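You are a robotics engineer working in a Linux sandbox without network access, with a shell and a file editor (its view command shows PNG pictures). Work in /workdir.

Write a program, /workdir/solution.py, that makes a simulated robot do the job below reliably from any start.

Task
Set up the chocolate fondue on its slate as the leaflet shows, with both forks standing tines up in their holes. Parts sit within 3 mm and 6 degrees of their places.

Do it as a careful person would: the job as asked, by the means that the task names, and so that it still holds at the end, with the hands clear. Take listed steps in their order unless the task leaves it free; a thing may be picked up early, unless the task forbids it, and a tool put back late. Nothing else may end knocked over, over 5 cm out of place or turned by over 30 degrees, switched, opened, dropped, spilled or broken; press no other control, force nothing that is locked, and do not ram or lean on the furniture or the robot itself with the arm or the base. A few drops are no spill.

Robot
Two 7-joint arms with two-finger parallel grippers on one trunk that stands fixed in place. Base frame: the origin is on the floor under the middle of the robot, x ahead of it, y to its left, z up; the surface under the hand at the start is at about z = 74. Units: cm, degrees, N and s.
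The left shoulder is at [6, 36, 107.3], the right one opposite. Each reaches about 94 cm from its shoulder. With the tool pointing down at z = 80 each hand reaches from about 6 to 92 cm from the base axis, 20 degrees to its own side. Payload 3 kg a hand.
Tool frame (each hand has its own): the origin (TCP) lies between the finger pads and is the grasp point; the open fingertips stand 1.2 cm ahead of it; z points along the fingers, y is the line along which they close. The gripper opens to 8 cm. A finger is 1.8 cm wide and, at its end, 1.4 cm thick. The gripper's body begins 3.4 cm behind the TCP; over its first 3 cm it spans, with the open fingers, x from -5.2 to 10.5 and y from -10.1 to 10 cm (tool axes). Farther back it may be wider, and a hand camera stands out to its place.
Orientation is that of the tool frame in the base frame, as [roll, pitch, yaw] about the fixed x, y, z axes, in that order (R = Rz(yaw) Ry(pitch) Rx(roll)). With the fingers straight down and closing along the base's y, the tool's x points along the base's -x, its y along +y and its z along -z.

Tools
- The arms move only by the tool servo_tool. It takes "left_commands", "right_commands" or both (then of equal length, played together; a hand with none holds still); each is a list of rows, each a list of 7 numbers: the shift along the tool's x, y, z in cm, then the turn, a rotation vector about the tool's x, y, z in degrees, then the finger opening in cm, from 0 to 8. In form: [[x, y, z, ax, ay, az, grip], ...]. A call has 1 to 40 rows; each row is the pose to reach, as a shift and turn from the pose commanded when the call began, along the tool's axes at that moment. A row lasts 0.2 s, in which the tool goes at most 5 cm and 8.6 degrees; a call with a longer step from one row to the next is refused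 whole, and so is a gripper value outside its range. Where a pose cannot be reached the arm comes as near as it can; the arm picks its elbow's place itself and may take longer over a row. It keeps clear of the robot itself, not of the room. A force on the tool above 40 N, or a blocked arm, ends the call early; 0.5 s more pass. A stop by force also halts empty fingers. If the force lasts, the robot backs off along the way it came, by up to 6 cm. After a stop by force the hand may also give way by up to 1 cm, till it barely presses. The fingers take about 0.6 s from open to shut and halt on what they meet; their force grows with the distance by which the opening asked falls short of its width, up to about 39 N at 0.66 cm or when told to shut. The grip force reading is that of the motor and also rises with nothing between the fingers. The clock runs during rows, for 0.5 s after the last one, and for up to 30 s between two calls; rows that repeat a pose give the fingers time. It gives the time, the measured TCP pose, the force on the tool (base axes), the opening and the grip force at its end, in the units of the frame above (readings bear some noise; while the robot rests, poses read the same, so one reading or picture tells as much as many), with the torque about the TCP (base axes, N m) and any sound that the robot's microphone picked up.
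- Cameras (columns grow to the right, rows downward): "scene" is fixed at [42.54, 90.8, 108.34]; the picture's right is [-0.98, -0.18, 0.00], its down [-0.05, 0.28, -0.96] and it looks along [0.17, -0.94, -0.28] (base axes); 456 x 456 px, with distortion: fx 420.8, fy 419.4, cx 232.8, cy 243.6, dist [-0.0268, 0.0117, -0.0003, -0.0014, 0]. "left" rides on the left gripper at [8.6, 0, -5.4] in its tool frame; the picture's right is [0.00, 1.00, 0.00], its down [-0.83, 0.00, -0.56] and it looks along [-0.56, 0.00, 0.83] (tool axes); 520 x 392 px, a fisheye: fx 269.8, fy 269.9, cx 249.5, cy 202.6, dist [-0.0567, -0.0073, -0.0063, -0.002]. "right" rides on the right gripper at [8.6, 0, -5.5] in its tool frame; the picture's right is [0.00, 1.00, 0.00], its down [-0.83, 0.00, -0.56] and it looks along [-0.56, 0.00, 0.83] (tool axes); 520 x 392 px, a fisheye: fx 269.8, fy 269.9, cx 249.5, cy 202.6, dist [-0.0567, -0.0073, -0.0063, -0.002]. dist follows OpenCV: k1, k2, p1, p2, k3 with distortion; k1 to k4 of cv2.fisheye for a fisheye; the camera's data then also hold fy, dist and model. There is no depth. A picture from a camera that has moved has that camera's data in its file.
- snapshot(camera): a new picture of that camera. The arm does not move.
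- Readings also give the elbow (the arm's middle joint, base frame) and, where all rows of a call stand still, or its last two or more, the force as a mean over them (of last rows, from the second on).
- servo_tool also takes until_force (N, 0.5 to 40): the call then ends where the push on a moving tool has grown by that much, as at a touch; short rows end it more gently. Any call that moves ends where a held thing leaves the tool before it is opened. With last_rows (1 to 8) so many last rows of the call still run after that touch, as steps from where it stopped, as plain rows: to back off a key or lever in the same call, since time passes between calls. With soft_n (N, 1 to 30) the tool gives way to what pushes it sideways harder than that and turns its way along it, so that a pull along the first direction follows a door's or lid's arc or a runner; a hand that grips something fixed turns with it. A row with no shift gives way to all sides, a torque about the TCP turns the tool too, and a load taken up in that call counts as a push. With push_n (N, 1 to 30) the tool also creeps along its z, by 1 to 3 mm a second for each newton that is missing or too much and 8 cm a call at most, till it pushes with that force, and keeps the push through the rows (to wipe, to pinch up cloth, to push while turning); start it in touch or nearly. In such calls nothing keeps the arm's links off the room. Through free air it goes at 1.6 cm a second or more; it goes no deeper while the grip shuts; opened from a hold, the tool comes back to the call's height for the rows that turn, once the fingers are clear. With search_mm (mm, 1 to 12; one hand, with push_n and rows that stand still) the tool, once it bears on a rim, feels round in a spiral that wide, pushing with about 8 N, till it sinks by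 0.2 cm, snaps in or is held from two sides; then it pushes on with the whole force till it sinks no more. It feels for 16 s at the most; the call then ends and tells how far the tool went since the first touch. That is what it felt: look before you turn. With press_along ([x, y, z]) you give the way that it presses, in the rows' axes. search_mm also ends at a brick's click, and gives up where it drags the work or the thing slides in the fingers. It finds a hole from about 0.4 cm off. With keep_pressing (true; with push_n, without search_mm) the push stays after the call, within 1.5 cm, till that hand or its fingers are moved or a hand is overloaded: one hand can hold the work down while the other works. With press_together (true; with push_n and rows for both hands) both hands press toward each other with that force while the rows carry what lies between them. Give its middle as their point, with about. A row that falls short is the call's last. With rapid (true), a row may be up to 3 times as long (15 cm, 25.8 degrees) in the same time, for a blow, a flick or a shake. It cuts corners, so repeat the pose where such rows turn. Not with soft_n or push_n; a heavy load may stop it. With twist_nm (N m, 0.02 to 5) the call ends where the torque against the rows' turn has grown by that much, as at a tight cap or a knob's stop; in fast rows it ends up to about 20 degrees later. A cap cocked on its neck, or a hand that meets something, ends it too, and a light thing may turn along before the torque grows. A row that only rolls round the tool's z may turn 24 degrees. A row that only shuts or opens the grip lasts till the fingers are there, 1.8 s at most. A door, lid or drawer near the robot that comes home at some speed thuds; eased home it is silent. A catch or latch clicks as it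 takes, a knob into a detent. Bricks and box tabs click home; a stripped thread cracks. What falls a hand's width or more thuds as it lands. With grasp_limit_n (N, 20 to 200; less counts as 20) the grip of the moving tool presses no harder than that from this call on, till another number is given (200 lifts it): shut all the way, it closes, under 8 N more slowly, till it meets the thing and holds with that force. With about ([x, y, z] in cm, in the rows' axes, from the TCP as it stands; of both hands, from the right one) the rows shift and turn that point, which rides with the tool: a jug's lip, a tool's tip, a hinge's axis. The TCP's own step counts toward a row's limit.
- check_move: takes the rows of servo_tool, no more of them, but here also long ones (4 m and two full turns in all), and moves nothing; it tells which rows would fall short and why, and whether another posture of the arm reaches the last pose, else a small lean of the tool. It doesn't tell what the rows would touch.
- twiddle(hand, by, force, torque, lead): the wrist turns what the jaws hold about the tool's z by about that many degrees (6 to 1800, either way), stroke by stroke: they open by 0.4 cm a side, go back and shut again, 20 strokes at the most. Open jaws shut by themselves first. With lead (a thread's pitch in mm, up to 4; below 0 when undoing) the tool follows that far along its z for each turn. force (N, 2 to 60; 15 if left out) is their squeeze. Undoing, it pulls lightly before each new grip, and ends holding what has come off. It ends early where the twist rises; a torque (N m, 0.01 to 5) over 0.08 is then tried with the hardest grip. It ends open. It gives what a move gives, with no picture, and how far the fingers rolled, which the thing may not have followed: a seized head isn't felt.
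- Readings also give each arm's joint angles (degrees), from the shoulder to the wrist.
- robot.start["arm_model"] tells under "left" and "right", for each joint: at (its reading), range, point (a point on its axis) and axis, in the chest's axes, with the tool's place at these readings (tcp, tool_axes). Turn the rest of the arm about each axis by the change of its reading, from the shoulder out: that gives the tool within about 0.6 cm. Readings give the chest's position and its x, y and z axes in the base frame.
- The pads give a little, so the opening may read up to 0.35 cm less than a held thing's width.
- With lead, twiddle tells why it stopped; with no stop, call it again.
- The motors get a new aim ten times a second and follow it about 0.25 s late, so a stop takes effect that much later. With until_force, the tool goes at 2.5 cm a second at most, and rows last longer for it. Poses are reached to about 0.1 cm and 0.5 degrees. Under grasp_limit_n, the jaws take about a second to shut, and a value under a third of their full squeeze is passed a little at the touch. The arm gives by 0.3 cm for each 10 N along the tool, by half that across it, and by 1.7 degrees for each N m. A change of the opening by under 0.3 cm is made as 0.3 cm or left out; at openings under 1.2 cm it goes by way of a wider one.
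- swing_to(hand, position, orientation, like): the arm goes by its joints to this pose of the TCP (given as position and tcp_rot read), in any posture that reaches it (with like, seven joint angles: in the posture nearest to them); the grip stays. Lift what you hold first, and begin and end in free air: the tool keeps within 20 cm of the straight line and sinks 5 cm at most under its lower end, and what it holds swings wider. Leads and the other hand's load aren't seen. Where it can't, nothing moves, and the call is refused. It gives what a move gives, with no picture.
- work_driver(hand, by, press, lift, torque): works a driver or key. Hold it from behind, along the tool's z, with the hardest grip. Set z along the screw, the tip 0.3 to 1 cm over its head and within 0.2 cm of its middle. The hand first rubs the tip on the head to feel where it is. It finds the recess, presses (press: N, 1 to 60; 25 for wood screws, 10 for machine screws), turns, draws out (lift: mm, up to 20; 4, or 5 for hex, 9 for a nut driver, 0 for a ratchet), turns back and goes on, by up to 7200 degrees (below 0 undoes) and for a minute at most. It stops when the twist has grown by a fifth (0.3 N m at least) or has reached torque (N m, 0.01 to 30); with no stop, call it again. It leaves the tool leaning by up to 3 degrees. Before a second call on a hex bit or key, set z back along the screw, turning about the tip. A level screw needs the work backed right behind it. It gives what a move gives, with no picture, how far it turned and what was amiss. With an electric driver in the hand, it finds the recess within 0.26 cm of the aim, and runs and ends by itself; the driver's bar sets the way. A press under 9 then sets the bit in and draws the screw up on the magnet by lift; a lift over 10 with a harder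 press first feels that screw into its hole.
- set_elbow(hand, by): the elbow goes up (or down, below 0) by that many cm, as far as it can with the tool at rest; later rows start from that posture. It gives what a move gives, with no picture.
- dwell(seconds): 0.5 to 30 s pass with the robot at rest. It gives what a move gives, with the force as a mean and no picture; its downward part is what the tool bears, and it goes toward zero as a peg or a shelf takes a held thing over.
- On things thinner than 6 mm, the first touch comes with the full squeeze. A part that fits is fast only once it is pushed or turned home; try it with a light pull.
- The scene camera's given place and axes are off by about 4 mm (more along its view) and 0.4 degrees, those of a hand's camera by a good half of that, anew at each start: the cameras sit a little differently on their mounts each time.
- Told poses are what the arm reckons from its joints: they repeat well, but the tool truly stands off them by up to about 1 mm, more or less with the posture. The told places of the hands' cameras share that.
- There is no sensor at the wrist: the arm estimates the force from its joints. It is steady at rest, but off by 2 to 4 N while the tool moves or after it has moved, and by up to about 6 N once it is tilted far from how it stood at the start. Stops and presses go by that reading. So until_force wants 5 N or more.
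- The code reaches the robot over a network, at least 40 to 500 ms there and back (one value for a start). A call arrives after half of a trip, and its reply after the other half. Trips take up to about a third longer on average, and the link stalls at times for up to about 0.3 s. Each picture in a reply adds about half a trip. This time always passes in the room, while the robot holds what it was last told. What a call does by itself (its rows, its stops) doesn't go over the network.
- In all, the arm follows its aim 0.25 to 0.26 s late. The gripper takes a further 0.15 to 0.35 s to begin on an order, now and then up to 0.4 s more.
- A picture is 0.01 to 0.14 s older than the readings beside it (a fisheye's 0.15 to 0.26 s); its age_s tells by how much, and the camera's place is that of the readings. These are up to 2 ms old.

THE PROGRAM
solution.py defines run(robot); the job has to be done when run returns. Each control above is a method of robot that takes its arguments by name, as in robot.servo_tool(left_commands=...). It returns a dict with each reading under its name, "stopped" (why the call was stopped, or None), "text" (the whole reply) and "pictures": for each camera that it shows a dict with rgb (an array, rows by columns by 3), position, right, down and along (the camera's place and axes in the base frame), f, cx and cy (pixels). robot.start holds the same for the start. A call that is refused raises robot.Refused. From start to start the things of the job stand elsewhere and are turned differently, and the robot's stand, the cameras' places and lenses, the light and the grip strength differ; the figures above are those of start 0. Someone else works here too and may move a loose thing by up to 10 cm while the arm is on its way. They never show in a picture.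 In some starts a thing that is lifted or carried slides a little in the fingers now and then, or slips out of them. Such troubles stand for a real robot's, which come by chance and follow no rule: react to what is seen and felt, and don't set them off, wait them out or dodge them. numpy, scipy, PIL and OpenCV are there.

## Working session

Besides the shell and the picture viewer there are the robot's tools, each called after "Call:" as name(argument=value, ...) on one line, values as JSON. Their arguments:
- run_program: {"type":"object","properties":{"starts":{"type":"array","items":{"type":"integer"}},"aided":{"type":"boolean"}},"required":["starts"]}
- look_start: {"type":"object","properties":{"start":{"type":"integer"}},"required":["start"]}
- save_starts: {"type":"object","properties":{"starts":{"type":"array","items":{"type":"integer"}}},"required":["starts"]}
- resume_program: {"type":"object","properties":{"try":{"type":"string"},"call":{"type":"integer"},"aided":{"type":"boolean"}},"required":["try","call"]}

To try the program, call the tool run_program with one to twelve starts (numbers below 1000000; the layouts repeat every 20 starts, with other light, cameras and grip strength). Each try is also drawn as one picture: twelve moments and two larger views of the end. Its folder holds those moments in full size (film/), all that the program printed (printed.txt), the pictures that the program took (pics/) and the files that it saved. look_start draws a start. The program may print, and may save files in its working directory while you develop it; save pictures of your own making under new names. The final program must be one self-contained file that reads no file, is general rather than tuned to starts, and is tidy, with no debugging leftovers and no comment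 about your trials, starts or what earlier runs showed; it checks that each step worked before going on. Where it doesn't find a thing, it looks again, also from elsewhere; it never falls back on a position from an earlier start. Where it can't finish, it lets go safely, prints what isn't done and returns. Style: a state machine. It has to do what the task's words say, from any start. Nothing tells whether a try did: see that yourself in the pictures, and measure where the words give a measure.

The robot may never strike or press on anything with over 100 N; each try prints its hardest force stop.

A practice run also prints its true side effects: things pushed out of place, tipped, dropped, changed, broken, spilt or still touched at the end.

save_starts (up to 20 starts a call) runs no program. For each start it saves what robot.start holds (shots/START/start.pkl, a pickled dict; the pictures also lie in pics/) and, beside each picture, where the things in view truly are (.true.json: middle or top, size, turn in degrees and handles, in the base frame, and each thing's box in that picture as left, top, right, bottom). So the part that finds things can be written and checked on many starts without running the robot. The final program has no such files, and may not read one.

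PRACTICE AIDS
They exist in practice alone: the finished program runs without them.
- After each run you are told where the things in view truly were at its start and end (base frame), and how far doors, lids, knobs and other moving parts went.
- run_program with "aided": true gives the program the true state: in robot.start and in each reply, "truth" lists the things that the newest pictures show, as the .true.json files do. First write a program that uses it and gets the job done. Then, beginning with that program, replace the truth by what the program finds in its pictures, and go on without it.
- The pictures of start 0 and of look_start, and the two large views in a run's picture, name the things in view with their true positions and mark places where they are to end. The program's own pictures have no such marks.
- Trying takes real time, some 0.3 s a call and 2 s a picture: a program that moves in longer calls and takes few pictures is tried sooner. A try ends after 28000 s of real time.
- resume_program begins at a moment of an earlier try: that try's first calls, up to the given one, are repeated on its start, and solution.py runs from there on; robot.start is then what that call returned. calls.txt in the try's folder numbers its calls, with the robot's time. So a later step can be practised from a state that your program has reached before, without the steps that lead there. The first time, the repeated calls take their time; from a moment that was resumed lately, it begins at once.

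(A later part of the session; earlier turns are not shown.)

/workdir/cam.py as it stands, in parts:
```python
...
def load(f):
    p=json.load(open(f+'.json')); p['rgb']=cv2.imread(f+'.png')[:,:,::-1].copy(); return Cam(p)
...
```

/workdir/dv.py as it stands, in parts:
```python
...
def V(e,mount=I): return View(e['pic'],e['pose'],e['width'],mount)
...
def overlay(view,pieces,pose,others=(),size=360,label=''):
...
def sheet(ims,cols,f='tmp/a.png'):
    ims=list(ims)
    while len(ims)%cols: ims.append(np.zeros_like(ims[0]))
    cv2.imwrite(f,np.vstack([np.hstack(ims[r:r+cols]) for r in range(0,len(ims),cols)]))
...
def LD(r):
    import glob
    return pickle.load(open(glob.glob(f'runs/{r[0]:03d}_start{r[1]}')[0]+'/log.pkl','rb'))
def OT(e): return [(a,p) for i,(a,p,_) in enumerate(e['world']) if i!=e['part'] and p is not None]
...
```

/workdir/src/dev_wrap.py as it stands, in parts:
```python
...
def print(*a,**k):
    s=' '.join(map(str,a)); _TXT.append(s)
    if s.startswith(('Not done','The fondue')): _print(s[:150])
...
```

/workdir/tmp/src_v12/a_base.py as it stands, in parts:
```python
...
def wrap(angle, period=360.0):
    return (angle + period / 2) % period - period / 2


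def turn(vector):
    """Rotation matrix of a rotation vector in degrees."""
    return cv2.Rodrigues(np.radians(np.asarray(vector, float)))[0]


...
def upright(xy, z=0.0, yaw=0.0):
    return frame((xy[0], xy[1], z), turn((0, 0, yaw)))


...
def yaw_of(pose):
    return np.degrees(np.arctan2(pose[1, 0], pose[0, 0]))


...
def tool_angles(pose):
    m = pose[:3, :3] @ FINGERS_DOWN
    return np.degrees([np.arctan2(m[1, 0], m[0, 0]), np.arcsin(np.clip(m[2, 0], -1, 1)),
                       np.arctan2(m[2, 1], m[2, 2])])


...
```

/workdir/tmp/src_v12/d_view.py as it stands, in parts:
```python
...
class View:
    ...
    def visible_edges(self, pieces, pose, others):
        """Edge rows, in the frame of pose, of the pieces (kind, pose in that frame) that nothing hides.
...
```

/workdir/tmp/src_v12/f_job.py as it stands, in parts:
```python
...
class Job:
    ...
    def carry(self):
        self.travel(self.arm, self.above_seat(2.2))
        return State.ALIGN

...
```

```bash
cd /workdir && cat src/b_arm.py src/c_plan.py
```

```text
# ---------------------------------------------------------------------------------------------- the arms

SIDE = {"left": 1.0, "right": -1.0}
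UPPER_ARM, FOREARM, WRIST_TO_TCP, WRIST_OFFSET = 32.66, 39.28, 20.7, 8.8
FULL_REACH = UPPER_ARM + FOREARM
ROLL_RANGE = (-209.0, 119.0)


def shoulder(hand):
    return np.array([6.0, 36.0 * SIDE[hand], 107.3])


def rest(hand):
    return tool_pose((40, 35 * SIDE[hand], 108))


def other(hand):
    return "left" if hand == "right" else "right"


@dataclass
class Posture:
    """How an arm stands, elbow up, for a tool pose, and how far it keeps from the other hand at its rest."""
    spare_reach: float
    room: float
    bend: float
    roll: float
    wrist: np.ndarray
    elbow: np.ndarray

    @classmethod
    def of(cls, hand, pose):
        base, z = shoulder(hand), pose[:3, 2]
        hub = pose[:3, 3] - WRIST_TO_TCP * z
        forearm = unit(hub - base)
        for _ in range(4):
            out = unit(forearm - (forearm @ z) * z)
            wrist = hub - WRIST_OFFSET * out
            span = np.linalg.norm(wrist - base)
            line = (wrist - base) / span
            above = unit(UP - line[2] * line)
            span_cut = min(span, FULL_REACH - 1e-3)
            sag = np.arccos((FOREARM ** 2 + span_cut ** 2 - UPPER_ARM ** 2) / (2 * FOREARM * span_cut))
            elbow = wrist - FOREARM * (np.cos(sag) * line - np.sin(sag) * above)
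            sag += np.radians(12.1)
            forearm = np.cos(sag) * line - np.sin(sag) * above
        roll = SIDE[hand] * np.degrees(np.arctan2(-out @ pose[:3, 1], -out @ pose[:3, 0]))
        bend = np.degrees(np.arccos(np.clip(forearm @ z, -1, 1)))
        room = np.linalg.norm(np.array([pose[:3, 3], hub, wrist])[:, :2] - rest(other(hand))[:2, 3], axis=1).min()
        return cls(FULL_REACH - span, room, bend, wrap(roll + 45) - 45, wrist, elbow)

    def strain(self):
        """0 for an easy posture, above 1 for one that the arm can't be trusted to take."""
        spare_roll = min(self.roll - ROLL_RANGE[0], ROLL_RANGE[1] - self.roll)
        return max(0.0, (3.5 - self.spare_reach) / 2.7, (28 - self.room) / 5, (35 - self.bend) / 20, (25 - spare_roll) / 20)


def between(hand, start, end, share):
    """Poses on the straight way from start to end, turning the way that keeps the wrist off its stop."""
    first, last = tool_angles(start), tool_angles(end)
    turned = SIDE[hand] * (Posture.of(hand, end).roll - Posture.of(hand, start).roll)
    for pose, sign in ((end, 1), (start, -1)):
        dx, dy = pose[:2, 3] - shoulder(hand)[:2]
        turned += sign * np.degrees(np.arctan2(dy, dx))
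    last[0] = first[0] + turned + wrap(last[0] - first[0] - turned)
    shift = end[:3, 3] - start[:3, 3]
    shares = share(np.linalg.norm(shift), np.linalg.norm(last - first))
    return [tool_pose(start[:3, 3] + s * shift, *(first + s * (last - first))) for s in shares]


def eased(step, angle_step):
    """Shares of a move that starts and ends gently and keeps within the given steps per row."""
    def share(distance, angle):
        count = int(np.ceil(max(distance / step, angle / angle_step))) + 2
        speed = np.ones(count)
        if count > 3:
            speed[[0, -1]] = 0.5
        return np.cumsum(speed) / speed.sum()
    return share


class Setback(Exception):
    """A move that couldn't be made or was cut short."""


class Arm:
    """One arm: keeps the commanded pose, which the rows of servo_tool refer to, and the last readings."""

    def __init__(self, robot, hand):
        self.robot, self.hand = robot, hand
        self.reply = robot.start
        self.aim = self.pose
        self.opening = 8.0
        self.mount = None

    @property
    def pose(self):
        angles = Rotation.from_euler("xyz", self.reply[self.hand + "_tcp_rot"], degrees=True)
        return frame(self.reply[self.hand + "_position"], angles.as_matrix())

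    @property
    def width(self):
        return self.reply[self.hand + "_gripper_width"]

    def look(self):
        picture = self.robot.snapshot(camera=self.hand)["pictures"][self.hand]
        return View(picture, self.pose, self.width, np.eye(4) if self.mount is None else self.mount)

    def play(self, poses, **options):
        """Plays one pose per row. Returns why the arm stopped early, or None."""
        while poses:
            rows = []
            for pose in poses[:40]:
                step = inverse(self.aim) @ pose
                vector = Rotation.from_matrix(step[:3, :3]).as_rotvec(degrees=True)
                if np.linalg.norm(vector) > 170:
                    break
                rows.append([float(v) for v in (*step[:3, 3], *vector, self.opening)])
            try:
                self.reply = self.robot.servo_tool(**{self.hand + "_commands": rows}, **options)
            except self.robot.Refused as refusal:
                raise Setback(str(refusal))
            self.aim, poses = poses[len(rows) - 1], poses[len(rows):]
            stopped = self.reply["stopped"]
            if stopped:
                self.aim = self.pose
                return stopped
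        return None

    def move(self, *targets, step=4.0, angle_step=8.0, **options):
        """Goes straight through the targets. Raises Setback if the last isn't reached."""
        for _ in range(3):
            poses, start = [], self.aim
            for target in targets:
                poses += between(self.hand, start, target, eased(step, angle_step))
                start = target
            stopped = self.play(poses + [start], **options)
            if stopped:
                raise Setback(stopped)
            distance, angle = gap_between(self.pose, start)
            if distance < 0.25 and angle < 0.7:
                return
            self.aim, targets = self.pose, targets[-1:]
        if distance > 0.6 or angle > 2:
            raise Setback("the arm falls short of its aim")

    def descend(self, target):
        """Comes straight down to the target, and stops at a touch on the way."""
        try:
            self.move(at_height(target, self.aim[2, 3] - 0.5), target, step=0.8, until_force=7)
        except Setback:
            if gap_between(self.pose, target)[0] > 0.3:
                raise

    def settle(self, target, tip=np.eye(4)):
        """Nudges the aim, against the joints' friction, till the tool and its load's tip are where the target puts them."""
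        for _ in range(4):
            distance, angle = gap_between(self.pose, target)
            if apart(self.pose @ tip, target @ tip) < 0.04 and distance < 0.12 and angle < 0.4:
                return
            stopped = self.play([target @ inverse(self.pose) @ self.aim] * 3)
            if stopped:
                raise Setback(stopped)

    def lower(self, depth, force=6):
        """Sinks slowly till the tool bears on something, and tells whether it did."""
        start = self.aim
        poses = [shifted(start, -UP * d) for d in np.arange(0.2, depth + 0.2, 0.2)]
        sag = start[2, 3] - self.pose[2, 3]
        if not self.play(poses + poses[-1:], until_force=force):
            return False
        self.aim = at_height(start, self.pose[2, 3] + sag)
        return True

    def grip(self, opening, **options):
        self.opening = opening
        self.play([self.aim] * 3, **options)


# ---------------------------------------------------------------------------------------------- clearance

CRUISE = TABLE + 22


def rod(start, end, radius):
    """A rod as a row of balls (x, y, z, radius), the end balls within its length."""
    start, end = np.array(start, float), np.array(end, float)
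    inset = radius * unit(end - start)
    points = np.linspace(start + inset, end - inset, int(np.linalg.norm(end - start) / 0.7) + 2)
    return np.c_[points, np.full(len(points), radius)]


def balls(*point_sets):
    points = np.vstack(point_sets)
    return np.c_[points, np.zeros(len(points))]


def board(half, z):
    x, y = np.meshgrid(*[np.linspace(-h, h, int(h * 1.5) + 1) for h in half])
    return balls(np.c_[x.ravel(), y.ravel(), np.full(x.size, z)])


BODIES = {
    "slate": board(SLATE_HALF, SLATE_HEIGHT),
    "holder": board(HOLDER_HALF, HOLDER_HEIGHT),
    "candle": balls(*[circle(r, z, 10) for r, z in ((CANDLE_RADIUS, 0), (CANDLE_RADIUS, CANDLE_HEIGHT), (0.3, 1.8))]),
    "leg": rod((0, 0, 0), (0, 0, LEG_LENGTH), LEG_RADIUS),
    "ring": balls(*[circle(r, z, 30) for r in (RING_INNER, RING_OUTER) for z in (0, RING_HEIGHT)]),
    "pot": np.vstack([balls(circle(3.5, 0, 16), circle(POT_RADIUS, 2.5, 30), circle(POT_RADIUS, POT_HEIGHT, 30),
                            circle(2.5, POT_HEIGHT, 10)),
                      rod((0, -POT_RADIUS, POT_HANDLE_HEIGHT), (0, -POT_HANDLE_END, POT_HANDLE_HEIGHT), 1.0)]),
    "fork": np.vstack([rod((0, 0, 0), (0, 0, FORK_HANDLE), FORK_RADIUS),
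                       rod((0, 0, FORK_HANDLE), (0, 0, FORK_LENGTH), 0.35)]),
}


def body(kind, pose):
    return np.c_[carry(pose, BODIES[kind][:, :3]), BODIES[kind][:, 3]]


def gripper_boxes(opening):
    """The gripper as boxes in the tool frame: (low corner, high corner) each."""
    gap = opening / 2
    boxes = [((-2.8, -10.4, -11.0), (2.8, 10.4, -3.4)),
             ((-5.2, -1.7, -8.0), (-2.8, 1.7, -4.3)),
             ((7.5, -1.5, -8.3), (11.0, 1.5, -4.6)),
             ((2.8, -0.5, -9.7), (8.0, 0.5, -6.8)),
             ((-4.5, -4.5, -26.0), (4.5, 9.2, -11.0))]
    for low, high in (((-0.9, gap, -0.8), (0.9, gap + 1.4, 1.2)), ((-1.1, gap, -3.4), (1.1, gap + 2.7, -0.8))):
        boxes += [(low, high), ((low[0], -high[1], low[2]), (high[0], -low[1], high[2]))]
    return np.array(boxes)


def box_corners(boxes):
    pick = np.array([[(i >> k) & 1 for k in range(3)] for i in range(8)], bool)
    return np.where(pick, boxes[:, 1:2], boxes[:, 0:1])


def clearance(hand, pose, opening, obstacles, load=None):
    """Least gap between the table or the obstacles and the gripper, the forearm or the load (balls in the tool frame)."""
    boxes, posture = gripper_boxes(opening), Posture.of(hand, pose)
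    lows = carry(pose, box_corners(boxes))[..., 2].min(axis=1)
    fingertips = lows[5:].min()
    gap = min(lows[:5].min(), posture.wrist[2] - 7.5) - TABLE
    if fingertips < TABLE - 0.02:
        return fingertips - TABLE
    if load is not None:
        gap = min(gap, (carry(pose, load[:, :3])[:, 2] - load[:, 3]).min() - TABLE + 0.5)
    near = obstacles[np.linalg.norm(obstacles[:, :3] - pose[:3, 3], axis=1) < 38]
    if not len(near):
        return gap
    local = carry(inverse(pose), near[:, :3])
    beyond = np.maximum(boxes[:, 0] - local[:, None], local[:, None] - boxes[:, 1])
    signed = np.linalg.norm(np.maximum(beyond, 0), axis=2) + np.minimum(beyond.max(axis=2), 0)
    signed[near[:, 2] + near[:, 3] < fingertips - 0.05, 5:] = np.inf
    gap = min(gap, (signed.min(axis=1) - near[:, 3]).min())
    line = posture.elbow - posture.wrist
    offset = near[:, :3] - posture.wrist
    along = np.clip(offset @ line / (line @ line), 0, 1)
    gap = min(gap, (np.linalg.norm(offset - along[:, None] * line, axis=1) - near[:, 3]).min() - 7.5)
    if load is not None:
        close = np.all((local > load[:, :3].min(axis=0) - 4) & (local < load[:, :3].max(axis=0) + 4), axis=1)
        if close.any():
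            spans = np.linalg.norm(local[close, None] - load[:, :3], axis=2)
            gap = min(gap, (spans - near[close, 3:] - load[:, 3]).min())
    return gap


def burden(hand, pose, opening, obstacles, load=None, least=0.25, ample=2.0):
    """Cost of a tool pose: it grows with strain and with nearness to things, and is infinite beyond the limits."""
    strain = Posture.of(hand, pose).strain()
    if strain > 1:
        return np.inf
    gap = clearance(hand, pose, opening, obstacles, load)
    if gap < least:
        return np.inf
    return 4 * strain ** 2 + 6 * max(0.0, (ample - gap) / (ample - least)) ** 2


def plumb(pose):
    """The tool pose with the fingers straight down, if they lean far over."""
    yaw, lean, _ = tool_angles(pose)
    return tool_pose(pose[:3, 3], yaw) if abs(lean) > 35 else pose


def route(hand, start, end, opening, obstacles, load=None):
    """Waypoints from start to end: up, across and down. An empty hand passes high above things, a load stays low."""
    tilts = abs(tool_angles(start)[1] - tool_angles(end)[1]) > 35
    low = min(start[2, 3], end[2, 3])
    liked = max(low, CRUISE) if load is None else low
    side = np.cross(UP, unit((end[:3, 3] - start[:3, 3]) * (1, 1, 0)))
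    lane = sorted((start[1, 3], end[1, 3]))
    margins = {2.0: 0, 1.2: 30 if load is None else 3, 0.4: 60}
    options = sorted((abs(height - liked) + 0.2 * abs(bow) + margins[margin], height, bow, margin)
                     for height in liked + np.arange(-21, 30, 1.5) if height > low - 1.4
                     for bow in (0, 4, -4, 8, -8, 14, -14) for margin in margins)
    for _, height, bow, margin in options:
        first, last = (at_height(pose, max(height, pose[2, 3])) for pose in (start, end))
        across = [plumb(first), plumb(last)] if tilts else [first, last]
        if bow:
            middle = shifted(between(hand, *across, lambda *_: [0.5])[0], bow * side)
            if not lane[0] - 4 < middle[1, 3] < lane[1] + 4:
                continue
            across.insert(1, middle)
        way = [start, first, *across, last, end]
        poses = [first] + [pose for a, b in zip(way[1:-2], way[2:-1]) for pose in between(hand, a, b, eased(1.5, 6))]
        if (all(Posture.of(hand, pose).strain() < 1.2 for pose in poses)
                and all(clearance(hand, pose, opening, obstacles, load) > margin for pose in poses)):
            return [b for a, b in zip(way, way[1:]) if not np.allclose(a, b)]
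    return None


# ---------------------------------------------------------------------------------------------- grasps

LEANS = (0, -8, 8, -15, 15, -22, 22, 30)
ANY_SPIN = range(0, 360, 15)
SPINS = {"candle": ANY_SPIN, "leg": ANY_SPIN, "ring": (0, 120, 240), "pot": (0,), "fork": (0, 180)}


@dataclass
class Grasp:
    """A tool pose in a part's frame, the opening before it, the part's width there and a cost for how little it is liked."""
    pose: np.ndarray
    jaws: float
    width: float
    cost: float
    sideways: bool = False


def fingertip_depth(lean):
    return 1.2 * np.cos(np.radians(lean)) + 0.9 * abs(np.sin(np.radians(lean)))


def upright_grasps(kind):
    for lean in LEANS:
        tip, cost = fingertip_depth(lean), (lean / 14) ** 2
        if kind == "candle":
            yield from (Grasp(tool_pose((0, 0, RECESS_DEPTH + 0.25 + tip), yaw, lean), 6.4, 3.7, cost) for yaw in ANY_SPIN)
        elif kind == "leg":
            yield from (Grasp(tool_pose((0, 0, LEG_LENGTH - depth), yaw, lean), 3.6, 1.35, cost + 4 * (2.5 - depth))
                        for depth in (2.5, 1.9) for yaw in ANY_SPIN)
        elif kind == "fork":
            yield from (Grasp(tool_pose((0, 0, FORK_LENGTH - 2.2), yaw, lean), 2.4, 0.2, cost) for yaw in (0, 180))
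        else:
            if kind == "ring":
                radius, z, bearings, jaws, width = (RING_INNER + RING_OUTER) / 2, 0.15 + tip, range(0, 360, 20), 5.0, 2.77
            else:
                radius, z, bearings, jaws, width = POT_RADIUS - 0.34, POT_HEIGHT - 2.0 + tip, range(-45, 226, 15), 3.0, 0.55
            for bearing in bearings:
                position = turn((0, 0, bearing)) @ (radius, 0, z)
                yield from (Grasp(tool_pose(position, bearing + side, lean), jaws, width, 2 * cost) for side in (90, -90))


def lying_grasps(kind):
    """Grasps from above on a rod that lies with its x axis up; the hand then leans far over when the rod stands."""
    if kind == "leg":
        radius, places = 0.62, [(6.0, 1.35, 0), (5.1, 1.35, 0), (4.2, 1.35, 1)]
    else:
        radius, places = FORK_RADIUS, [(5.7, 1.0, 0), (4.4, 1.0, 1), (8.5, 0.3, 2), (10.3, 0.3, 3), (12.0, 0.3, 4)]
    for lean, (z, width, cost), spare in product((-72, -82, -58, -44, 72, 58, 44), places, (1.9, 1.0)):
        rise = fingertip_depth(90 - abs(lean)) - radius + 0.08
        cost += ((abs(lean) - 72) / 16) ** 2 + 2 * (lean > 0) + 1.9 - spare
        yield Grasp(tool_pose((rise, 0, z), 0 if lean < 0 else 180, lean), width + spare, width, cost, True)


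def lies(pose):
    return tilt_of(pose) > 45


@dataclass
class Plan:
    """A hand, its grasp, the seat that the part is to go to, and the part's turn about the upright there."""
    hand: str
    grasp: Grasp
    seat: object
    spin: float
    cost: float


def effort(hand, pose, kind, opening, obstacles, **gaps):
    """Cost of working at a tool pose and of rising from it to the height that the part is carried at."""
    risen = Posture.of(hand, shifted(pose, UP * (9 if kind in ("leg", "fork") else 5))).strain()
    if risen > 1:
        return np.inf
    twist = (Posture.of(hand, pose).roll + 20) / 150
    return burden(hand, pose, opening, obstacles, **gaps) + 2 * risen ** 2 + twist ** 2


def best_plan(kind, source, seat, obstacles, hand_costs, shunned):
    """The easiest way to take a part from its pose to the seat, or None. Shunned grasps and their like cost more."""
    best, place_costs = Plan("", None, seat, 0, np.inf), {}
    for hand, hand_cost in hand_costs.items():
        for grasp in lying_grasps(kind) if lies(source) else upright_grasps(kind):
            cost = hand_cost + grasp.cost
            cost += sum(2.5 for plan in shunned if plan.hand == hand and gap_between(plan.grasp.pose, grasp.pose)[1] < 25)
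            if cost < best.cost:
                cost += effort(hand, source @ grasp.pose, kind, grasp.jaws, obstacles)
            for spin in ANY_SPIN if grasp.sideways else SPINS[kind]:
                if cost >= best.cost:
                    break
                place = seat.pose @ upright((0, 0), 0, spin) @ grasp.pose
                key = (hand, *np.round(place[:3].ravel() * 100).astype(int))
                if key not in place_costs:
                    place_costs[key] = effort(hand, place, kind, grasp.jaws - 0.8, obstacles, least=0.1, ample=1.0)
                if cost + place_costs[key] < best.cost:
                    best = Plan(hand, grasp, seat, spin, cost + place_costs[key])
    return best if best.hand else None
```

```bash
cd /workdir && cat dv.py ov.py chk.py && grep -n "pot" runs/015_start140/dev.txt | head -60; grep -n "pot" runs/014_start13/dev.txt | head -40
```

```text
import json,pickle,time,os
for f in ['a_base','b_arm','c_plan','d_view','e_find','dev_truth']:
    if os.path.exists(f'src/{f}.py'): exec(open(f'src/{f}.py').read())
np.set_printoptions(precision=2,suppress=True,linewidth=200)
I=np.eye(4)
def V(e,mount=I): return View(e['pic'],e['pose'],e['width'],mount)
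def TW(e): t=e['truth']; return true_world(t['things'] if isinstance(t,dict) else t)
def overlay(view,pieces,pose,others=(),size=360,label=''):
    rows=view.visible_edges(pieces,pose,others)
    rows=rows[rows[:,9]>0]
    if len(rows)==0: return np.zeros((size,size,3),np.uint8)
    px,n=view.normals(rows,pose); f,_,d=view.match(rows,pose,2.)
    c=(px.max(0)+px.min(0))/2; sc=size/(np.ptp(px,axis=0).max()+24)
    M=np.array([[-sc,0,size/2+sc*c[0]],[0,-sc,size/2+sc*c[1]]])
    im=cv2.warpAffine((255*(view.rgb/255)**.6).astype(np.uint8),M,(size,size),flags=cv2.INTER_CUBIC)[:,:,::-1].copy()
    for p,q,dd,lo in zip(px,f,d,rows[:,10]):
        a=tuple(((M@[*p,1])*16).astype(int).tolist()); ok=dd>.5 and np.linalg.norm(p-q)<.9*lo
        cv2.circle(im,a,20,(0,255,0) if ok else (0,0,255),-1,cv2.LINE_AA,4)
    cv2.putText(im,label,(3,14),0,.45,(255,255,0),1); return im
def sheet(ims,cols,f='tmp/a.png'):
    ims=list(ims)
    while len(ims)%cols: ims.append(np.zeros_like(ims[0]))
    cv2.imwrite(f,np.vstack([np.hstack(ims[r:r+cols]) for r in range(0,len(ims),cols)]))
def pv(P): 
    return np.r_[P[:3,3],Rotation.from_matrix(P[:3,:3]).as_rotvec(degrees=True)]

def LD(r):
    import glob
    return pickle.load(open(glob.glob(f'runs/{r[0]:03d}_start{r[1]}')[0]+'/log.pkl','rb'))
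def OT(e): return [(a,p) for i,(a,p,_) in enumerate(e['world']) if i!=e['part'] and p is not None]
def crop(v,P,pts,size=(220,560),margin=8,g=.6):
    px=v.project(carry(P,pts)); c=(px.max(0)+px.min(0))/2; sc=min(np.array(size)/(np.ptp(px,axis=0)+margin))
    M=np.array([[-sc,0,size[0]/2+sc*c[0]],[0,-sc,size[1]/2+sc*c[1]]])
    return cv2.warpAffine((255*(v.rgb/255)**g).astype(np.uint8),M,size,flags=cv2.INTER_CUBIC)[:,:,::-1].copy(),M
def dots(im,M,px,col=(0,255,0)):
    for p in px: cv2.circle(im,tuple(((M@[*p,1])*16).astype(int).tolist()),16,col,-1,cv2.LINE_AA,4)
exec(open('dv.py').read()); exec(open('src/f_job.py').read())
import sys
ims=[]
for a in sys.argv[1:]:
    r,s,k,*m=a.split(':'); e=LD((int(r),int(s)))[int(k)]; v=V(e,I if e['mount'] is None else e['mount'])
    if m and m[0]=='raw':
        im=(255*(e['pic']['rgb']/255)**.6).astype(np.uint8)[::-1,::-1,::-1]; im=cv2.resize(im,(520,392)); im=np.vstack([im,np.zeros((128,520,3),np.uint8)]); cv2.putText(im,a+' '+e['tag'],(3,410),0,.5,(255,255,0),1); ims.append(im); continue
    P=e['world'][e['part']][1]; ims.append(overlay(v,[(e['kind'],I)],P,OT(e),520,a+' '+e['tag']))
sheet(ims,3)
exec(open('dv.py').read())
import glob,sys
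for d in sorted(sum([glob.glob(f'runs/{a}*') for a in sys.argv[1:]],[])):
    try: L=pickle.load(open(d+'/log.pkl','rb'))
    except: continue
    out=''
    for e in L[::-1]:
        T=(e['truth']['things'] if isinstance(e['truth'],dict) else e['truth']) or []
        g=lambda n:[t for t in T if t['name'].endswith(n)]
        if g('slate') and g('pot'): break
    s=g('slate')[0]; S=upright(s['centre'],0,s['yaw']); p=g('pot')[0]
    c=carry(upright(p['centre'],0,p['yaw']),(0,2.6,0)); err=carry(inverse(S),c)[:2]-WARMER
    if p['centre'][2]>84: print(d[5:],'pot err',err,'yaw',wrap(p['yaw']-s['yaw']),'tilt',p['tilt'],'forks yaw',[wrap(f['yaw']-s['yaw'],180) for f in g('fork')],[f['tilt'] for f in g('fork')])
4:    [0] find pot m1.07 0.53/139 [68.38 29.23 74.  ] 96
9:    [1] find pot m0.96 0.55/139 [68.25 29.54 74.  ] 98
148:    plan pot left [68.38 29.23 74.  ] [5.72 0.   0.  ] [-122.44    0.      0.  ] 0.4
149:sight pot t280.2
151:approach pot t286.3
152:    [45] relocate pot* s0.79/142 [-0.33  0.11  0.    0.    0.    0.36]
153:    [46] relocate pot* s0.89/94 [ 0.06 -0.    0.    0.    0.    1.34]
154:    [47] relocate pot* s0.70/88 [-0.03  0.02  0.    0.    0.    2.96]
155:grasp pot t305.0
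157:lift pot t313.7
158:    [48] measure_hold pot s0.79/80 [-0.14  0.01 -0.1  -0.54 -0.13  0.  ]
159:    [48] measure_hold pot* s0.76/80 [-0.12 -0.01 -0.13 -0.78 -0.1   0.  ]
160:carry pot t315.8
161:align pot t325.8
162:    [49] measure_hold pot s0.74/77 [-0.09 -0.01 -0.   -0.36 -0.07  0.  ]
163:    [49] measure_hold pot* s0.74/77 [-0.09 -0.01 -0.01 -0.36 -0.07  0.  ]
165:    [50] measure_hold pot s0.67/77 [-0.11 -0.01 -0.02 -0.16 -0.04 -0.  ]
166:    [50] measure_hold pot* s0.67/77 [-0.11 -0.02 -0.03 -0.19 -0.04 -0.  ]
168:insert pot t328.4
170:release pot t338.9
171:check pot t342.8
173:    [51] check pot s0.92/105 [ 0.07  0.03  0.01 -0.09 -0.05  0.02]
175:choose pot t342.8
4:    [0] find pot m1.11 0.58/139 [69.58 32.27 74.  ] 95
9:    [1] find pot m0.96 0.56/139 [70.08 32.89 74.  ] 99
196:    plan pot left [69.58 32.27 74.  ] [5.45 0.   0.  ] [-115.05    0.      0.  ] 0.3
197:sight pot t417.1
199:approach pot t421.6
200:    [61] relocate pot* s0.79/140 [0.49 0.28 0.   0.   0.   1.46]
201:    [62] relocate pot* s0.84/94 [0.03 0.01 0.   0.   0.   1.39]
202:    [63] relocate pot* s0.76/92 [-0.01 -0.01  0.    0.    0.    1.43]
203:grasp pot t438.9
205:lift pot t442.8
206:    [64] measure_hold pot s0.82/83 [-0.14  0.01 -0.09 -0.39 -0.4   0.02]
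207:    [64] measure_hold pot* s0.82/83 [-0.12 -0.01 -0.11 -0.56 -0.42  0.03]
208:carry pot t444.6
209:align pot t452.6
210:    [65] measure_hold pot s0.78/83 [-0.13 -0.01 -0.02 -0.52 -0.07 -0.  ]
211:    [65] measure_hold pot* s0.78/83 [-0.12 -0.01 -0.03 -0.56 -0.06 -0.  ]
213:    [66] measure_hold pot s0.75/82 [-0.1  -0.02 -0.01 -0.51 -0.02 -0.  ]
214:    [66] measure_hold pot* s0.75/82 [-0.1  -0.02 -0.01 -0.51 -0.02 -0.  ]
216:insert pot t454.9
218:release pot t459.4
219:check pot t462.8
221:    [67] check pot s0.93/103 [-0.04  0.04  0.   -0.26  0.39 -0.02]
223:choose pot t462.8
```

```bash
cd /workdir && cat > t29.py <<'E'
exec(open('dv.py').read()); exec(open('src/f_job.py').read())
import sys
L=LD((15,140)); ims=[]
for k in (0,45,46,47,51,len(L)-1):
    e=L[k]; v=V(e,I if e['mount'] is None else e['mount'])
    T=e['truth']['things'] if isinstance(e['truth'],dict) else e['truth']
    p=[t for t in T if t['name'].endswith('pot')][0]
    c=carry(upright(p['centre'],0,p['yaw']),(0,2.6,0)); P=upright(c,p['centre'][2]-2.85-0.0,p['yaw'])
    P[2,3]=74 if p['centre'][2]<80 else 82.3
    print(k,e['tag'],p['centre'],p['yaw'],[ (np.round(yaw_of(w[1]),1)) for w in e['world'] if w[0]=='pot' and w[1] is not None])
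    rows=v.visible_edges([('handle',I)],P,[]); print('   handle rows',len(rows))
    ims.append(overlay(v,[('pot',I)],P,[],520,f'{k} '+e['tag']))
sheet(ims,3)
E
python t29.py
```

```text
0 look_around [70.8, 29.6, 76.9] 97.0 []
   handle rows 24
45 approach [70.8, 29.6, 76.9] 97.0 [np.float64(95.7)]
   handle rows 24
46 approach [70.8, 29.6, 76.9] 97.0 [np.float64(96.1)]
   handle rows 0
47 approach [70.8, 29.6, 76.9] 97.0 [np.float64(97.4)]
   handle rows 0
51 check [64.7, 9.2, 85.2] -39.0 [np.float64(-32.4)]
   handle rows 2
66 inspect [64.7, 9.2, 85.2] -39.0 [np.float64(-32.2)]
   handle rows 24
```

View /workdir/tmp/a.png

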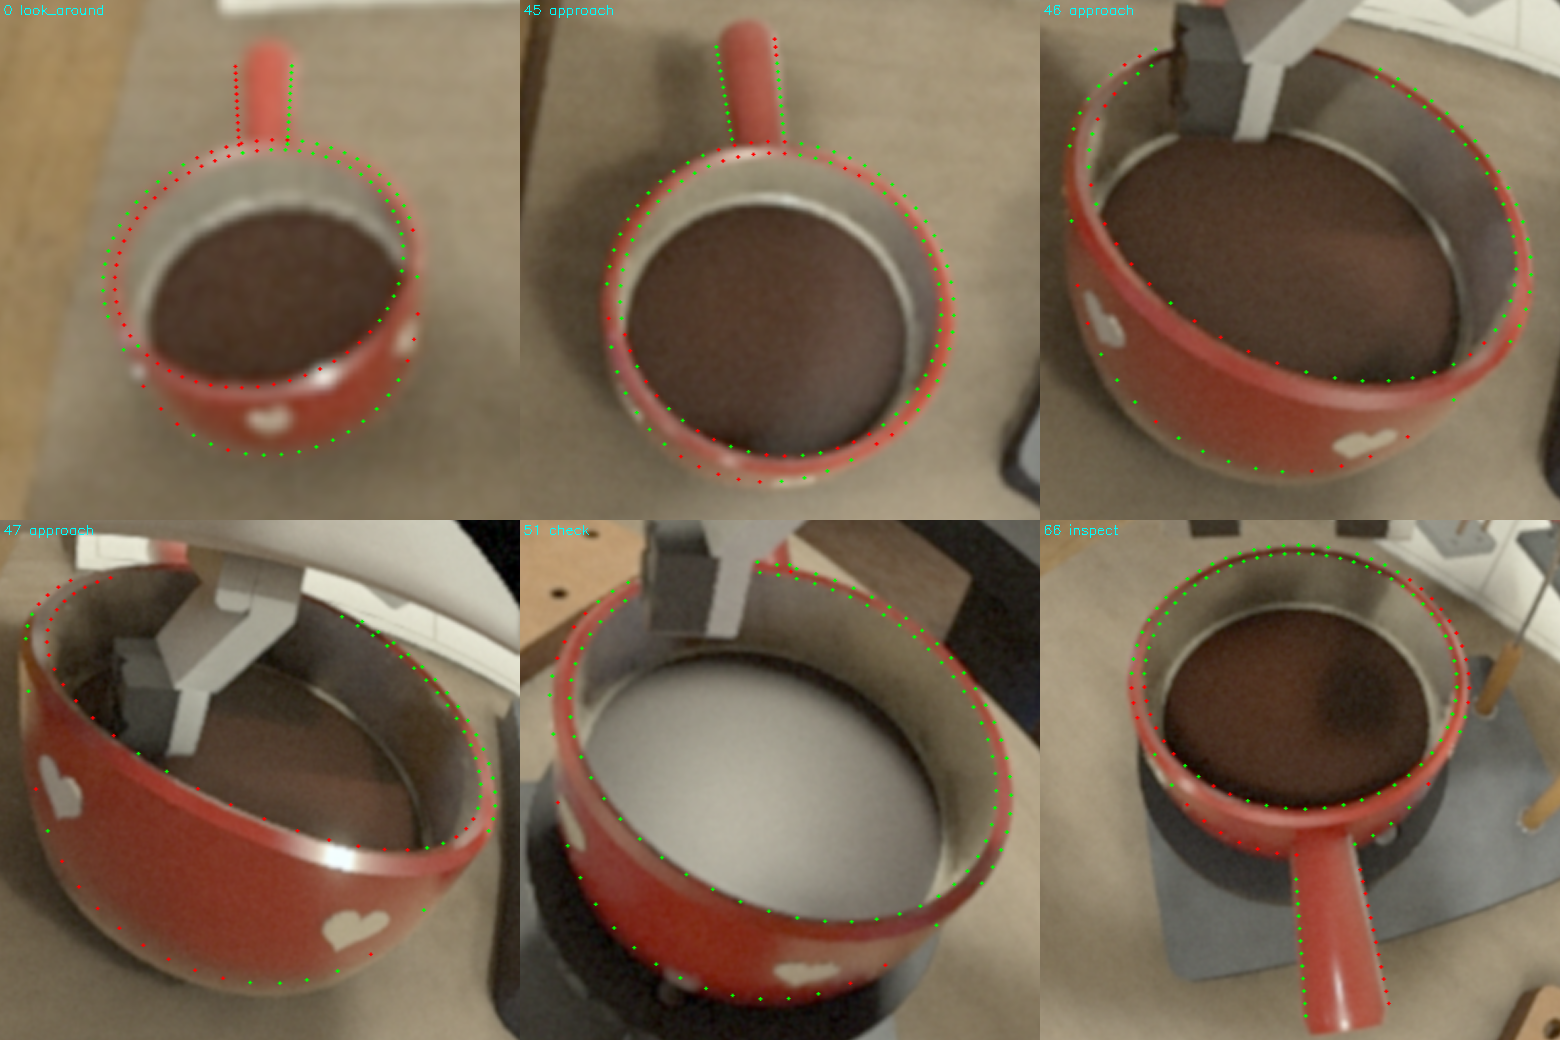

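```bash
cd /workdir && cat > t30.py <<'E'
exec(open('dv.py').read()); exec(open('src/f_job.py').read())
import sys,glob
for d in sorted(sum([glob.glob(f'runs/{a}*') for a in sys.argv[1:]],[])):
    try: L=pickle.load(open(d+'/log.pkl','rb'))
    except: continue
    out=[]
    for k,e in enumerate(L[:-1]):
        if e['kind']!='pot' or e['tag'] not in('approach','lift','align','check'): continue
        T=e['truth']['things'] if isinstance(e['truth'],dict) else e['truth']
        p=[t for t in T or [] if t['name'].endswith('pot')]
        if not p: continue
        p=p[0]; P=[w[1] for w in e['world'] if w[0]=='pot'][0]
        if P is None: continue
        v=V(e,e['mount']); n=len(v.visible_edges([('handle',I)],P,OT(e)))
        c=carry(upright(p['centre'],0,p['yaw']),(0,2.6,0))
        h=turn((0,0,tool_angles(e['pose'])[0]))
        d2=((P[:3,3]-c)@h)[:2]
        out.append(f"{e['tag'][:2]}{n} {wrap(yaw_of(P)-p['yaw']):+.1f}({d2[0]:+.2f},{d2[1]:+.2f})")
        g=e['grasp']
    if out: print(d[5:],f"b{np.degrees(np.arctan2(g[1,3],g[0,3])):.0f} y{tool_angles(g)[0]:.0f} l{tool_angles(g)[1]:.0f}",' '.join(out[1:8]))
E
python t30.py 015 014 008
```

```text
008_start101 b105 y-165 l0 ap21 -0.2(+0.06,+0.01) ap15 -0.1(+0.04,+0.04) li15 -0.5(+0.12,+0.18) al15 +0.2(+0.03,+0.13) al15 +0.2(+0.02,+0.10) ch22 +0.3(-0.04,+0.12)
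008_start103 b-135 y135 l15 ap24 -1.1(-7.19,-2.06) ap24 -3.1(-0.67,+0.03) ap24 -0.3(-0.06,+0.03) ap24 -0.7(-0.10,+0.00) li24 -0.5(+0.18,-0.16) al24 -0.2(+0.13,-0.21) al24 -0.8(+0.08,-0.09)
008_start104 b-45 y-135 l0 ap22 -0.1(-0.08,-0.03) ap13 +0.4(-0.04,-0.00) li3 -0.2(-0.06,-0.16) al2 +0.4(-0.05,-0.13) al3 +2.6(+0.16,-0.23) ch19 +2.2(+0.17,-0.18)
008_start105 b90 y0 l0 ap23 +0.0(+0.00,+0.06) ap17 -0.3(+0.02,+0.08) li18 -1.5(-0.15,-0.07) al19 -0.4(+0.01,-0.00) al19 -1.2(+0.03,-0.10) ch23 -1.1(+0.00,+0.02)
008_start106 b90 y0 l0 ap23 -0.2(-0.11,+0.14) ap20 -0.6(-0.05,+0.13) li20 -1.5(-0.06,-0.19) al22 -4.8(+0.12,-0.20) al22 -4.6(+0.12,-0.08) ch24 -4.1(+0.09,+0.03)
008_start107 b45 y135 l0 ap24 -0.4(-0.07,+0.02) ap14 +0.1(+0.06,+0.08) li14 +0.4(-0.01,+0.20) al16 -0.3(-0.04,+0.05) al14 +0.8(-0.02,+0.16) ch24 +0.3(-0.04,+0.10)
008_start108 b0 y90 l0 ap24 +0.1(+0.06,+0.10) ap22 +0.2(+0.06,+0.08) li23 -0.8(+0.02,+0.17) al23 -0.0(-0.13,+0.09) al23 -0.1(-0.13,+0.10) ch24 +0.1(-0.10,+0.11)
008_start109 b-150 y120 l0 ap24 +0.9(+0.05,-0.08) ap24 +0.1(+0.05,+0.03) li24 -0.9(-0.07,-0.10) al24 -0.8(+0.05,-0.00) al24 -0.7(-0.02,-0.05) ch24 -1.5(+0.02,-0.01)
014_start10 b-45 y45 l0 ap24 +0.2(-0.11,+0.01) ap24 +0.3(-0.08,+0.09) li24 +0.3(-0.07,+0.08) al24 +0.1(-0.15,+0.04) al24 +0.9(-0.09,+0.00) ch24 +0.0(-0.04,+0.02)
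014_start11 b-15 y-105 l0 ap9 -1.0(-0.10,+0.11) ap4 -1.0(-0.04,+0.17) li0 +0.2(+0.00,+0.01) al0 -0.1(+0.05,+0.07) al0 -0.0(+0.06,+0.05) ch7 -0.2(-0.01,+0.04)
014_start12 b75 y165 l0 ap21 +0.1(-0.10,+0.05) ap15 +0.0(-0.05,+0.07) li16 +0.0(-0.05,+0.07) ap24 +1.1(-0.04,+0.07) ap24 -0.9(+0.01,-0.06) ap20 -0.3(-0.00,-0.07) li20 -0.7(-0.05,+0.05)
014_start13 b0 y-90 l0 ap0 +0.9(-0.13,+0.04) ap0 +2.3(-0.10,+0.05) li0 +6.6(+0.07,+0.03) al0 +7.0(+0.06,+0.03) al0 +6.1(+0.01,+0.02) ch1 +7.0(+0.01,-0.02)
014_start4 b-15 y-105 l0 ap22 +0.5(+0.15,+0.05) ap14 +0.8(+0.17,-0.01) li1 +0.6(+0.04,-0.01) ap24 +1.2(+0.18,-0.17) ap9 +1.6(+0.17,-0.11) ap4 +0.4(+0.10,-0.12) li0 -0.4(+0.21,+0.05)
015_start131 b-15 y-105 l0 ap9 -1.4(-0.11,+0.12) ap0 -1.3(-0.11,+0.09) li0 -0.2(-0.32,-0.04) al0 -0.4(-0.18,+0.07) al0 -0.4(-0.12,+0.01) ch6 -0.5(-0.19,-0.06)
015_start132 b105 y-165 l0 ap22 +0.4(+0.01,+0.14) ap17 +0.8(+0.01,+0.09) li17 -0.5(-0.05,+0.04) al17 -0.1(-0.10,-0.03) al18 +0.7(-0.01,+0.05) ch22 +1.6(-0.06,+0.12)
015_start133 b15 y-75 l0 ap1 +1.3(+0.03,-0.02) ap0 -3.4(+0.04,+0.00) li0 -0.5(+0.06,-0.03) al1 +0.3(-0.05,-0.03) al1 +0.3(-0.08,-0.05) ch6 +0.1(+0.03,+0.06)
015_start134 b-150 y120 l0 ap24 -0.2(-0.09,-0.01) ap24 -0.1(-0.08,-0.00) li24 +1.8(+0.02,-0.04) al24 -0.5(-0.06,-0.02) al24 +0.2(+0.07,-0.02) ch24 +0.1(+0.03,+0.01)
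015_start135 b75 y-15 l0 ap22 -0.6(-0.01,-0.03) ap16 -0.8(+0.02,-0.03) li16 +0.1(+0.05,-0.04) al17 -0.8(+0.18,-0.06) al18 -0.9(+0.12,-0.06) ch22 -1.9(+0.03,-0.02)
015_start136 b-135 y-45 l0 ap24 -0.3(+0.17,+0.14) ap11 -0.5(+0.19,+0.15) li10 +0.1(+0.02,+0.02) al11 -0.1(+0.02,+0.06) al11 -0.1(-0.04,+0.01) al11 -0.1(-0.03,+0.00) al11 -0.1(-0.06,+0.03)
015_start137 b120 y-150 l0 ap20 -0.7(-0.03,-0.01) ap11 +0.8(+0.05,-0.00) li14 +0.4(+0.03,-0.08) al13 +1.7(+0.05,+0.02) al13 +1.5(+0.01,-0.08) ch21 +1.6(+0.02,-0.07)
015_start138 b45 y-45 l0 ap20 +0.0(+0.04,+0.01) ap4 +0.1(+0.02,+0.05) li4 +0.1(-0.20,+0.02) al4 +0.8(-0.25,-0.02) al3 +1.4(-0.15,+0.05) al3 +3.2(-0.17,+0.04) ch20 +2.2(-0.15,+0.03)
015_start139 b150 y60 l0 ap24 +0.3(+0.05,-0.10) ap16 +0.2(+0.08,-0.06) li16 +1.1(+0.05,+0.08) al16 -0.2(+0.08,-0.00) al16 -0.1(+0.03,+0.00) ch24 +0.8(+0.02,+0.00)
015_start140 b0 y-90 l0 ap0 -0.9(-0.16,+0.07) ap0 +0.4(-0.10,+0.06) li0 +6.3(+0.18,-0.05) al0 +6.9(+0.02,-0.03) al0 +6.4(+0.08,-0.02) ch2 +6.6(+0.04,-0.10)
015_start141 b105 y-165 l0 ap22 -0.7(+4.90,-4.62) ap24 +1.5(+0.04,+0.12) ap22 +0.5(+0.07,+0.14) ap16 +0.8(+0.01,+0.10) li16 +0.4(-0.00,-0.01) al16 +1.3(-0.00,+0.11) al16 +1.8(+0.13,+0.12)
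015_start142 b0 y90 l0 ap24 -0.8(-0.11,-0.05) ap23 -0.4(-0.12,+0.01) li23 -2.4(+0.05,-0.08) al24 -0.4(+0.03,+0.03) al23 -0.2(+0.02,+0.05) ch24 -0.3(-0.01,+0.11)
```

```bash
cd /workdir && python chk.py 015 014 008; grep -n -A60 "plan pot" runs/015_start136/dev.txt | head -75
```

```text
008_start101 pot err [-0.24  0.12] yaw 0.0 tilt 0 forks yaw [0.0, -16.0] [0, 45]
008_start103 pot err [-0.12 -0.19] yaw 1.0 tilt 0 forks yaw [0.0, 0.0] [0, 0]
008_start104 pot err [ 0.2  -0.14] yaw -2.0 tilt 0 forks yaw [0.0, 1.0] [0, 0]
008_start105 pot err [0.09 0.02] yaw 1.0 tilt 0 forks yaw [0.0, 0.0] [0, 0]
008_start106 pot err [ 0.03 -0.03] yaw 4.0 tilt 0 forks yaw [0.0, 0.0] [0, 0]
008_start107 pot err [0.11 0.1 ] yaw 0.0 tilt 0 forks yaw [0.0, -38.0] [0, 65]
008_start108 pot err [-0.02  0.03] yaw 0.0 tilt 0 forks yaw [1.0, 0.0] [0, 0]
008_start109 pot err [ 0.05 -0.12] yaw 1.0 tilt 0 forks yaw [0.0, 0.0] [0, 0]
014_start10 pot err [ 0.05 -0.06] yaw 0.0 tilt 0 forks yaw [0.0, 0.0] [0, 0]
014_start11 pot err [ 0.08 -0.07] yaw 0.0 tilt 0 forks yaw [-1.0, 6.0] [0, 98]
014_start12 pot err [ 0.01 -0.01] yaw 0.0 tilt 0 forks yaw [0.0, -1.0] [0, 0]
014_start13 pot err [-0.06  0.  ] yaw -7.0 tilt 0 forks yaw [-1.0, -4.0] [1, 90]
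014_start4 pot err [ 0.19 -0.02] yaw 0.0 tilt 0 forks yaw [0.0, 0.0] [0, 0]
015_start131 pot err [ 0.04 -0.16] yaw 0.0 tilt 0 forks yaw [0.0, 0.0] [0, 0]
015_start132 pot err [-0.1   0.07] yaw -2.0 tilt 0 forks yaw [0.0, -1.0] [0, 0]
015_start133 pot err [-0.06  0.06] yaw 0.0 tilt 0 forks yaw [0.0, 0.0] [0, 0]
015_start134 pot err [0.03 0.  ] yaw 0.0 tilt 0 forks yaw [0.0, -1.0] [0, 0]
015_start135 pot err [0.01 0.1 ] yaw 2.0 tilt 0 forks yaw [0.0, 0.0] [0, 0]
015_start136 pot err [-0.15 -0.04] yaw 0.0 tilt 0 forks yaw [0.0, -1.0] [0, 0]
015_start137 pot err [-0.07 -0.04] yaw -2.0 tilt 0 forks yaw [-1.0, 0.0] [0, 0]
015_start138 pot err [ 0.1  -0.15] yaw -2.0 tilt 0 forks yaw [0.0, 1.0] [0, 0]
015_start139 pot err [0.06 0.12] yaw -1.0 tilt 0 forks yaw [-1.0, -1.0] [0, 0]
015_start140 pot err [0.11 0.03] yaw -7.0 tilt 0 forks yaw [0.0, -1.0] [0, 0]
015_start141 pot err [-0.03 -0.03] yaw -1.0 tilt 0 forks yaw [0.0, 0.0] [0, 0]
015_start142 pot err [0.04 0.01] yaw 0.0 tilt 0 forks yaw [0.0, 0.0] [0, 0]
155:    plan pot left [72.96 28.49 74.  ] [46.41  0.    0.  ] [-59.32   0.     0.  ] 0.2
156-sight pot t321.9
157-    [45] measure_base slate s0.62/101 [ 0.02 -0.    0.    0.   -0.   -0.05]
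158-    [45] measure_base slate* s0.62/101 [ 0.02 -0.    0.    0.   -0.   -0.05]
159-approach pot t327.0
160-    [46] relocate pot* s0.81/141 [0.2  0.09 0.   0.   0.   2.02]
161-    [47] relocate pot* s0.81/119 [ 0.    0.03  0.    0.    0.   -0.16]
162-    [48] relocate pot* s0.89/101 [-0.1  -0.07  0.    0.    0.    0.58]
163-grasp pot t344.9
164-    width 0.63
165-lift pot t349.1
166-    [49] measure_hold pot s0.89/90 [ 0.06  0.07 -0.01  0.06 -0.28 -0.42]
167-    [49] measure_hold pot* s0.88/90 [ 0.06  0.07 -0.02  0.03 -0.27 -0.45]
168-carry pot t351.1
169-align pot t360.0
170-    [50] measure_hold pot s0.91/91 [-0.04  0.03 -0.05  0.16 -0.13 -0.51]
171-    [50] measure_hold pot* s0.91/91 [-0.04  0.03 -0.06  0.08 -0.12 -0.56]
172-    [50] measure_base slate s0.32/64 [-0.01  0.02 -0.    0.   -0.    0.  ]
173-    [50] measure_base slate* s0.40/66 [-0.27  0.05  0.   -0.    0.    0.19]
174-    [50] relocate slate* s0.40/66 [0.04 0.27 0.   0.   0.   0.19]
175-    [50] find slate m0.00
176-    SETBACK the slate isn't where it was
177-recover pot t360.0
178-carry pot t364.0
179-align pot t365.6
180-    [51] measure_hold pot s0.90/92 [-0.07  0.02 -0.07  0.24 -0.15 -0.48]
181-    [51] measure_hold pot* s0.89/92 [-0.06  0.01 -0.08  0.14 -0.15 -0.54]
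182-    [51] measure_base slate s0.40/66 [-0.02  0.03  0.   -0.    0.    0.13]
183-    [51] measure_base slate* s0.32/73 [-0.54  0.52  0.   -0.    0.    3.74]
184-    [51] relocate slate* s0.38/66 [0.05 0.04 0.   0.   0.   0.46]
185-    [51] find slate m0.00
186-    SETBACK the slate isn't where it was
187-recover pot t365.6
188-carry pot t369.6
189-align pot t371.2
190-    [52] measure_hold pot s0.90/92 [-0.07  0.02 -0.08  0.22 -0.17 -0.43]
191-    [52] measure_hold pot* s0.91/92 [-0.07  0.01 -0.1   0.13 -0.16 -0.49]
192-    [52] measure_base slate s0.40/66 [-0.03  0.05 -0.   -0.   -0.    0.29]
193-    [52] measure_base slate* s0.39/65 [-0.09  0.15  0.    0.    0.    2.17]
194-    [52] relocate slate* s0.41/65 [0.14 0.09 0.   0.   0.   2.06]
195-    [52] find slate m0.00
196-    SETBACK the slate isn't where it was
197-recover pot t371.2
198-carry pot t375.3
199-align pot t376.9
200-    [53] measure_hold pot s0.88/93 [-0.07  0.03 -0.09  0.2  -0.18 -0.57]
201-    [53] measure_hold pot* s0.91/93 [-0.07  0.02 -0.1   0.1  -0.17 -0.63]
202-    [53] measure_base slate s0.37/66 [-0.1   0.18  0.    0.    0.    1.54]
203-    [53] measure_base slate* s0.33/71 [-0.37  0.39 -0.    0.   -0.    3.68]
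204-    [53] relocate slate* s0.34/71 [0.38 0.37 0.   0.   0.   3.62]
205-    [53] find slate m0.00
206-    SETBACK the slate isn't where it was
207-recover pot t376.9
208-carry pot t380.9
209-align pot t382.6
210-    [54] measure_hold pot s0.91/93 [-0.09 -0.01 -0.07  0.27 -0.15 -0.46]
211-    [54] measure_hold pot* s0.91/93 [-0.08 -0.01 -0.08  0.19 -0.14 -0.51]
212-    [54] measure_base slate s0.42/67 [-0.03 -0.01 -0.    0.   -0.    0.24]
213-    [54] measure_base slate* s0.38/78 [-0.88  0.05 -0.   -0.    0.    1.83]
214-    [54] relocate slate* s0.35/77 [0.13 0.88 0.   0.   0.   2.44]
215-    [54] find slate m0.00
--
237:    plan pot left [73.05 28.75 74.  ] [-25.08   0.     0.  ] [-134.37    0.      0.  ] 0.4
238-sight pot t407.8
239-    [57] measure_base slate s0.72/120 [ 0.01 -0.    0.   -0.    0.01  0.23]
240-approach pot t417.2
241-    [58] relocate pot* s0.74/141 [ 0.01  0.02  0.    0.    0.   -0.29]
242-    [59] relocate pot* s0.81/115 [ 0.05  0.    0.    0.    0.   -1.67]
243-    [60] relocate pot* s0.72/101 [-0.07  0.01  0.    0.    0.    2.33]
244-grasp pot t434.9
245-    width 0.39
246-lift pot t439.1
247-    [61] measure_hold pot s0.71/74 [-0.06  0.03  0.06  0.06 -0.04  0.  ]
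248-    [61] measure_hold pot* s0.71/74 [-0.07  0.01  0.08 -0.06 -0.09  0.  ]
249-carry pot t441.1
```

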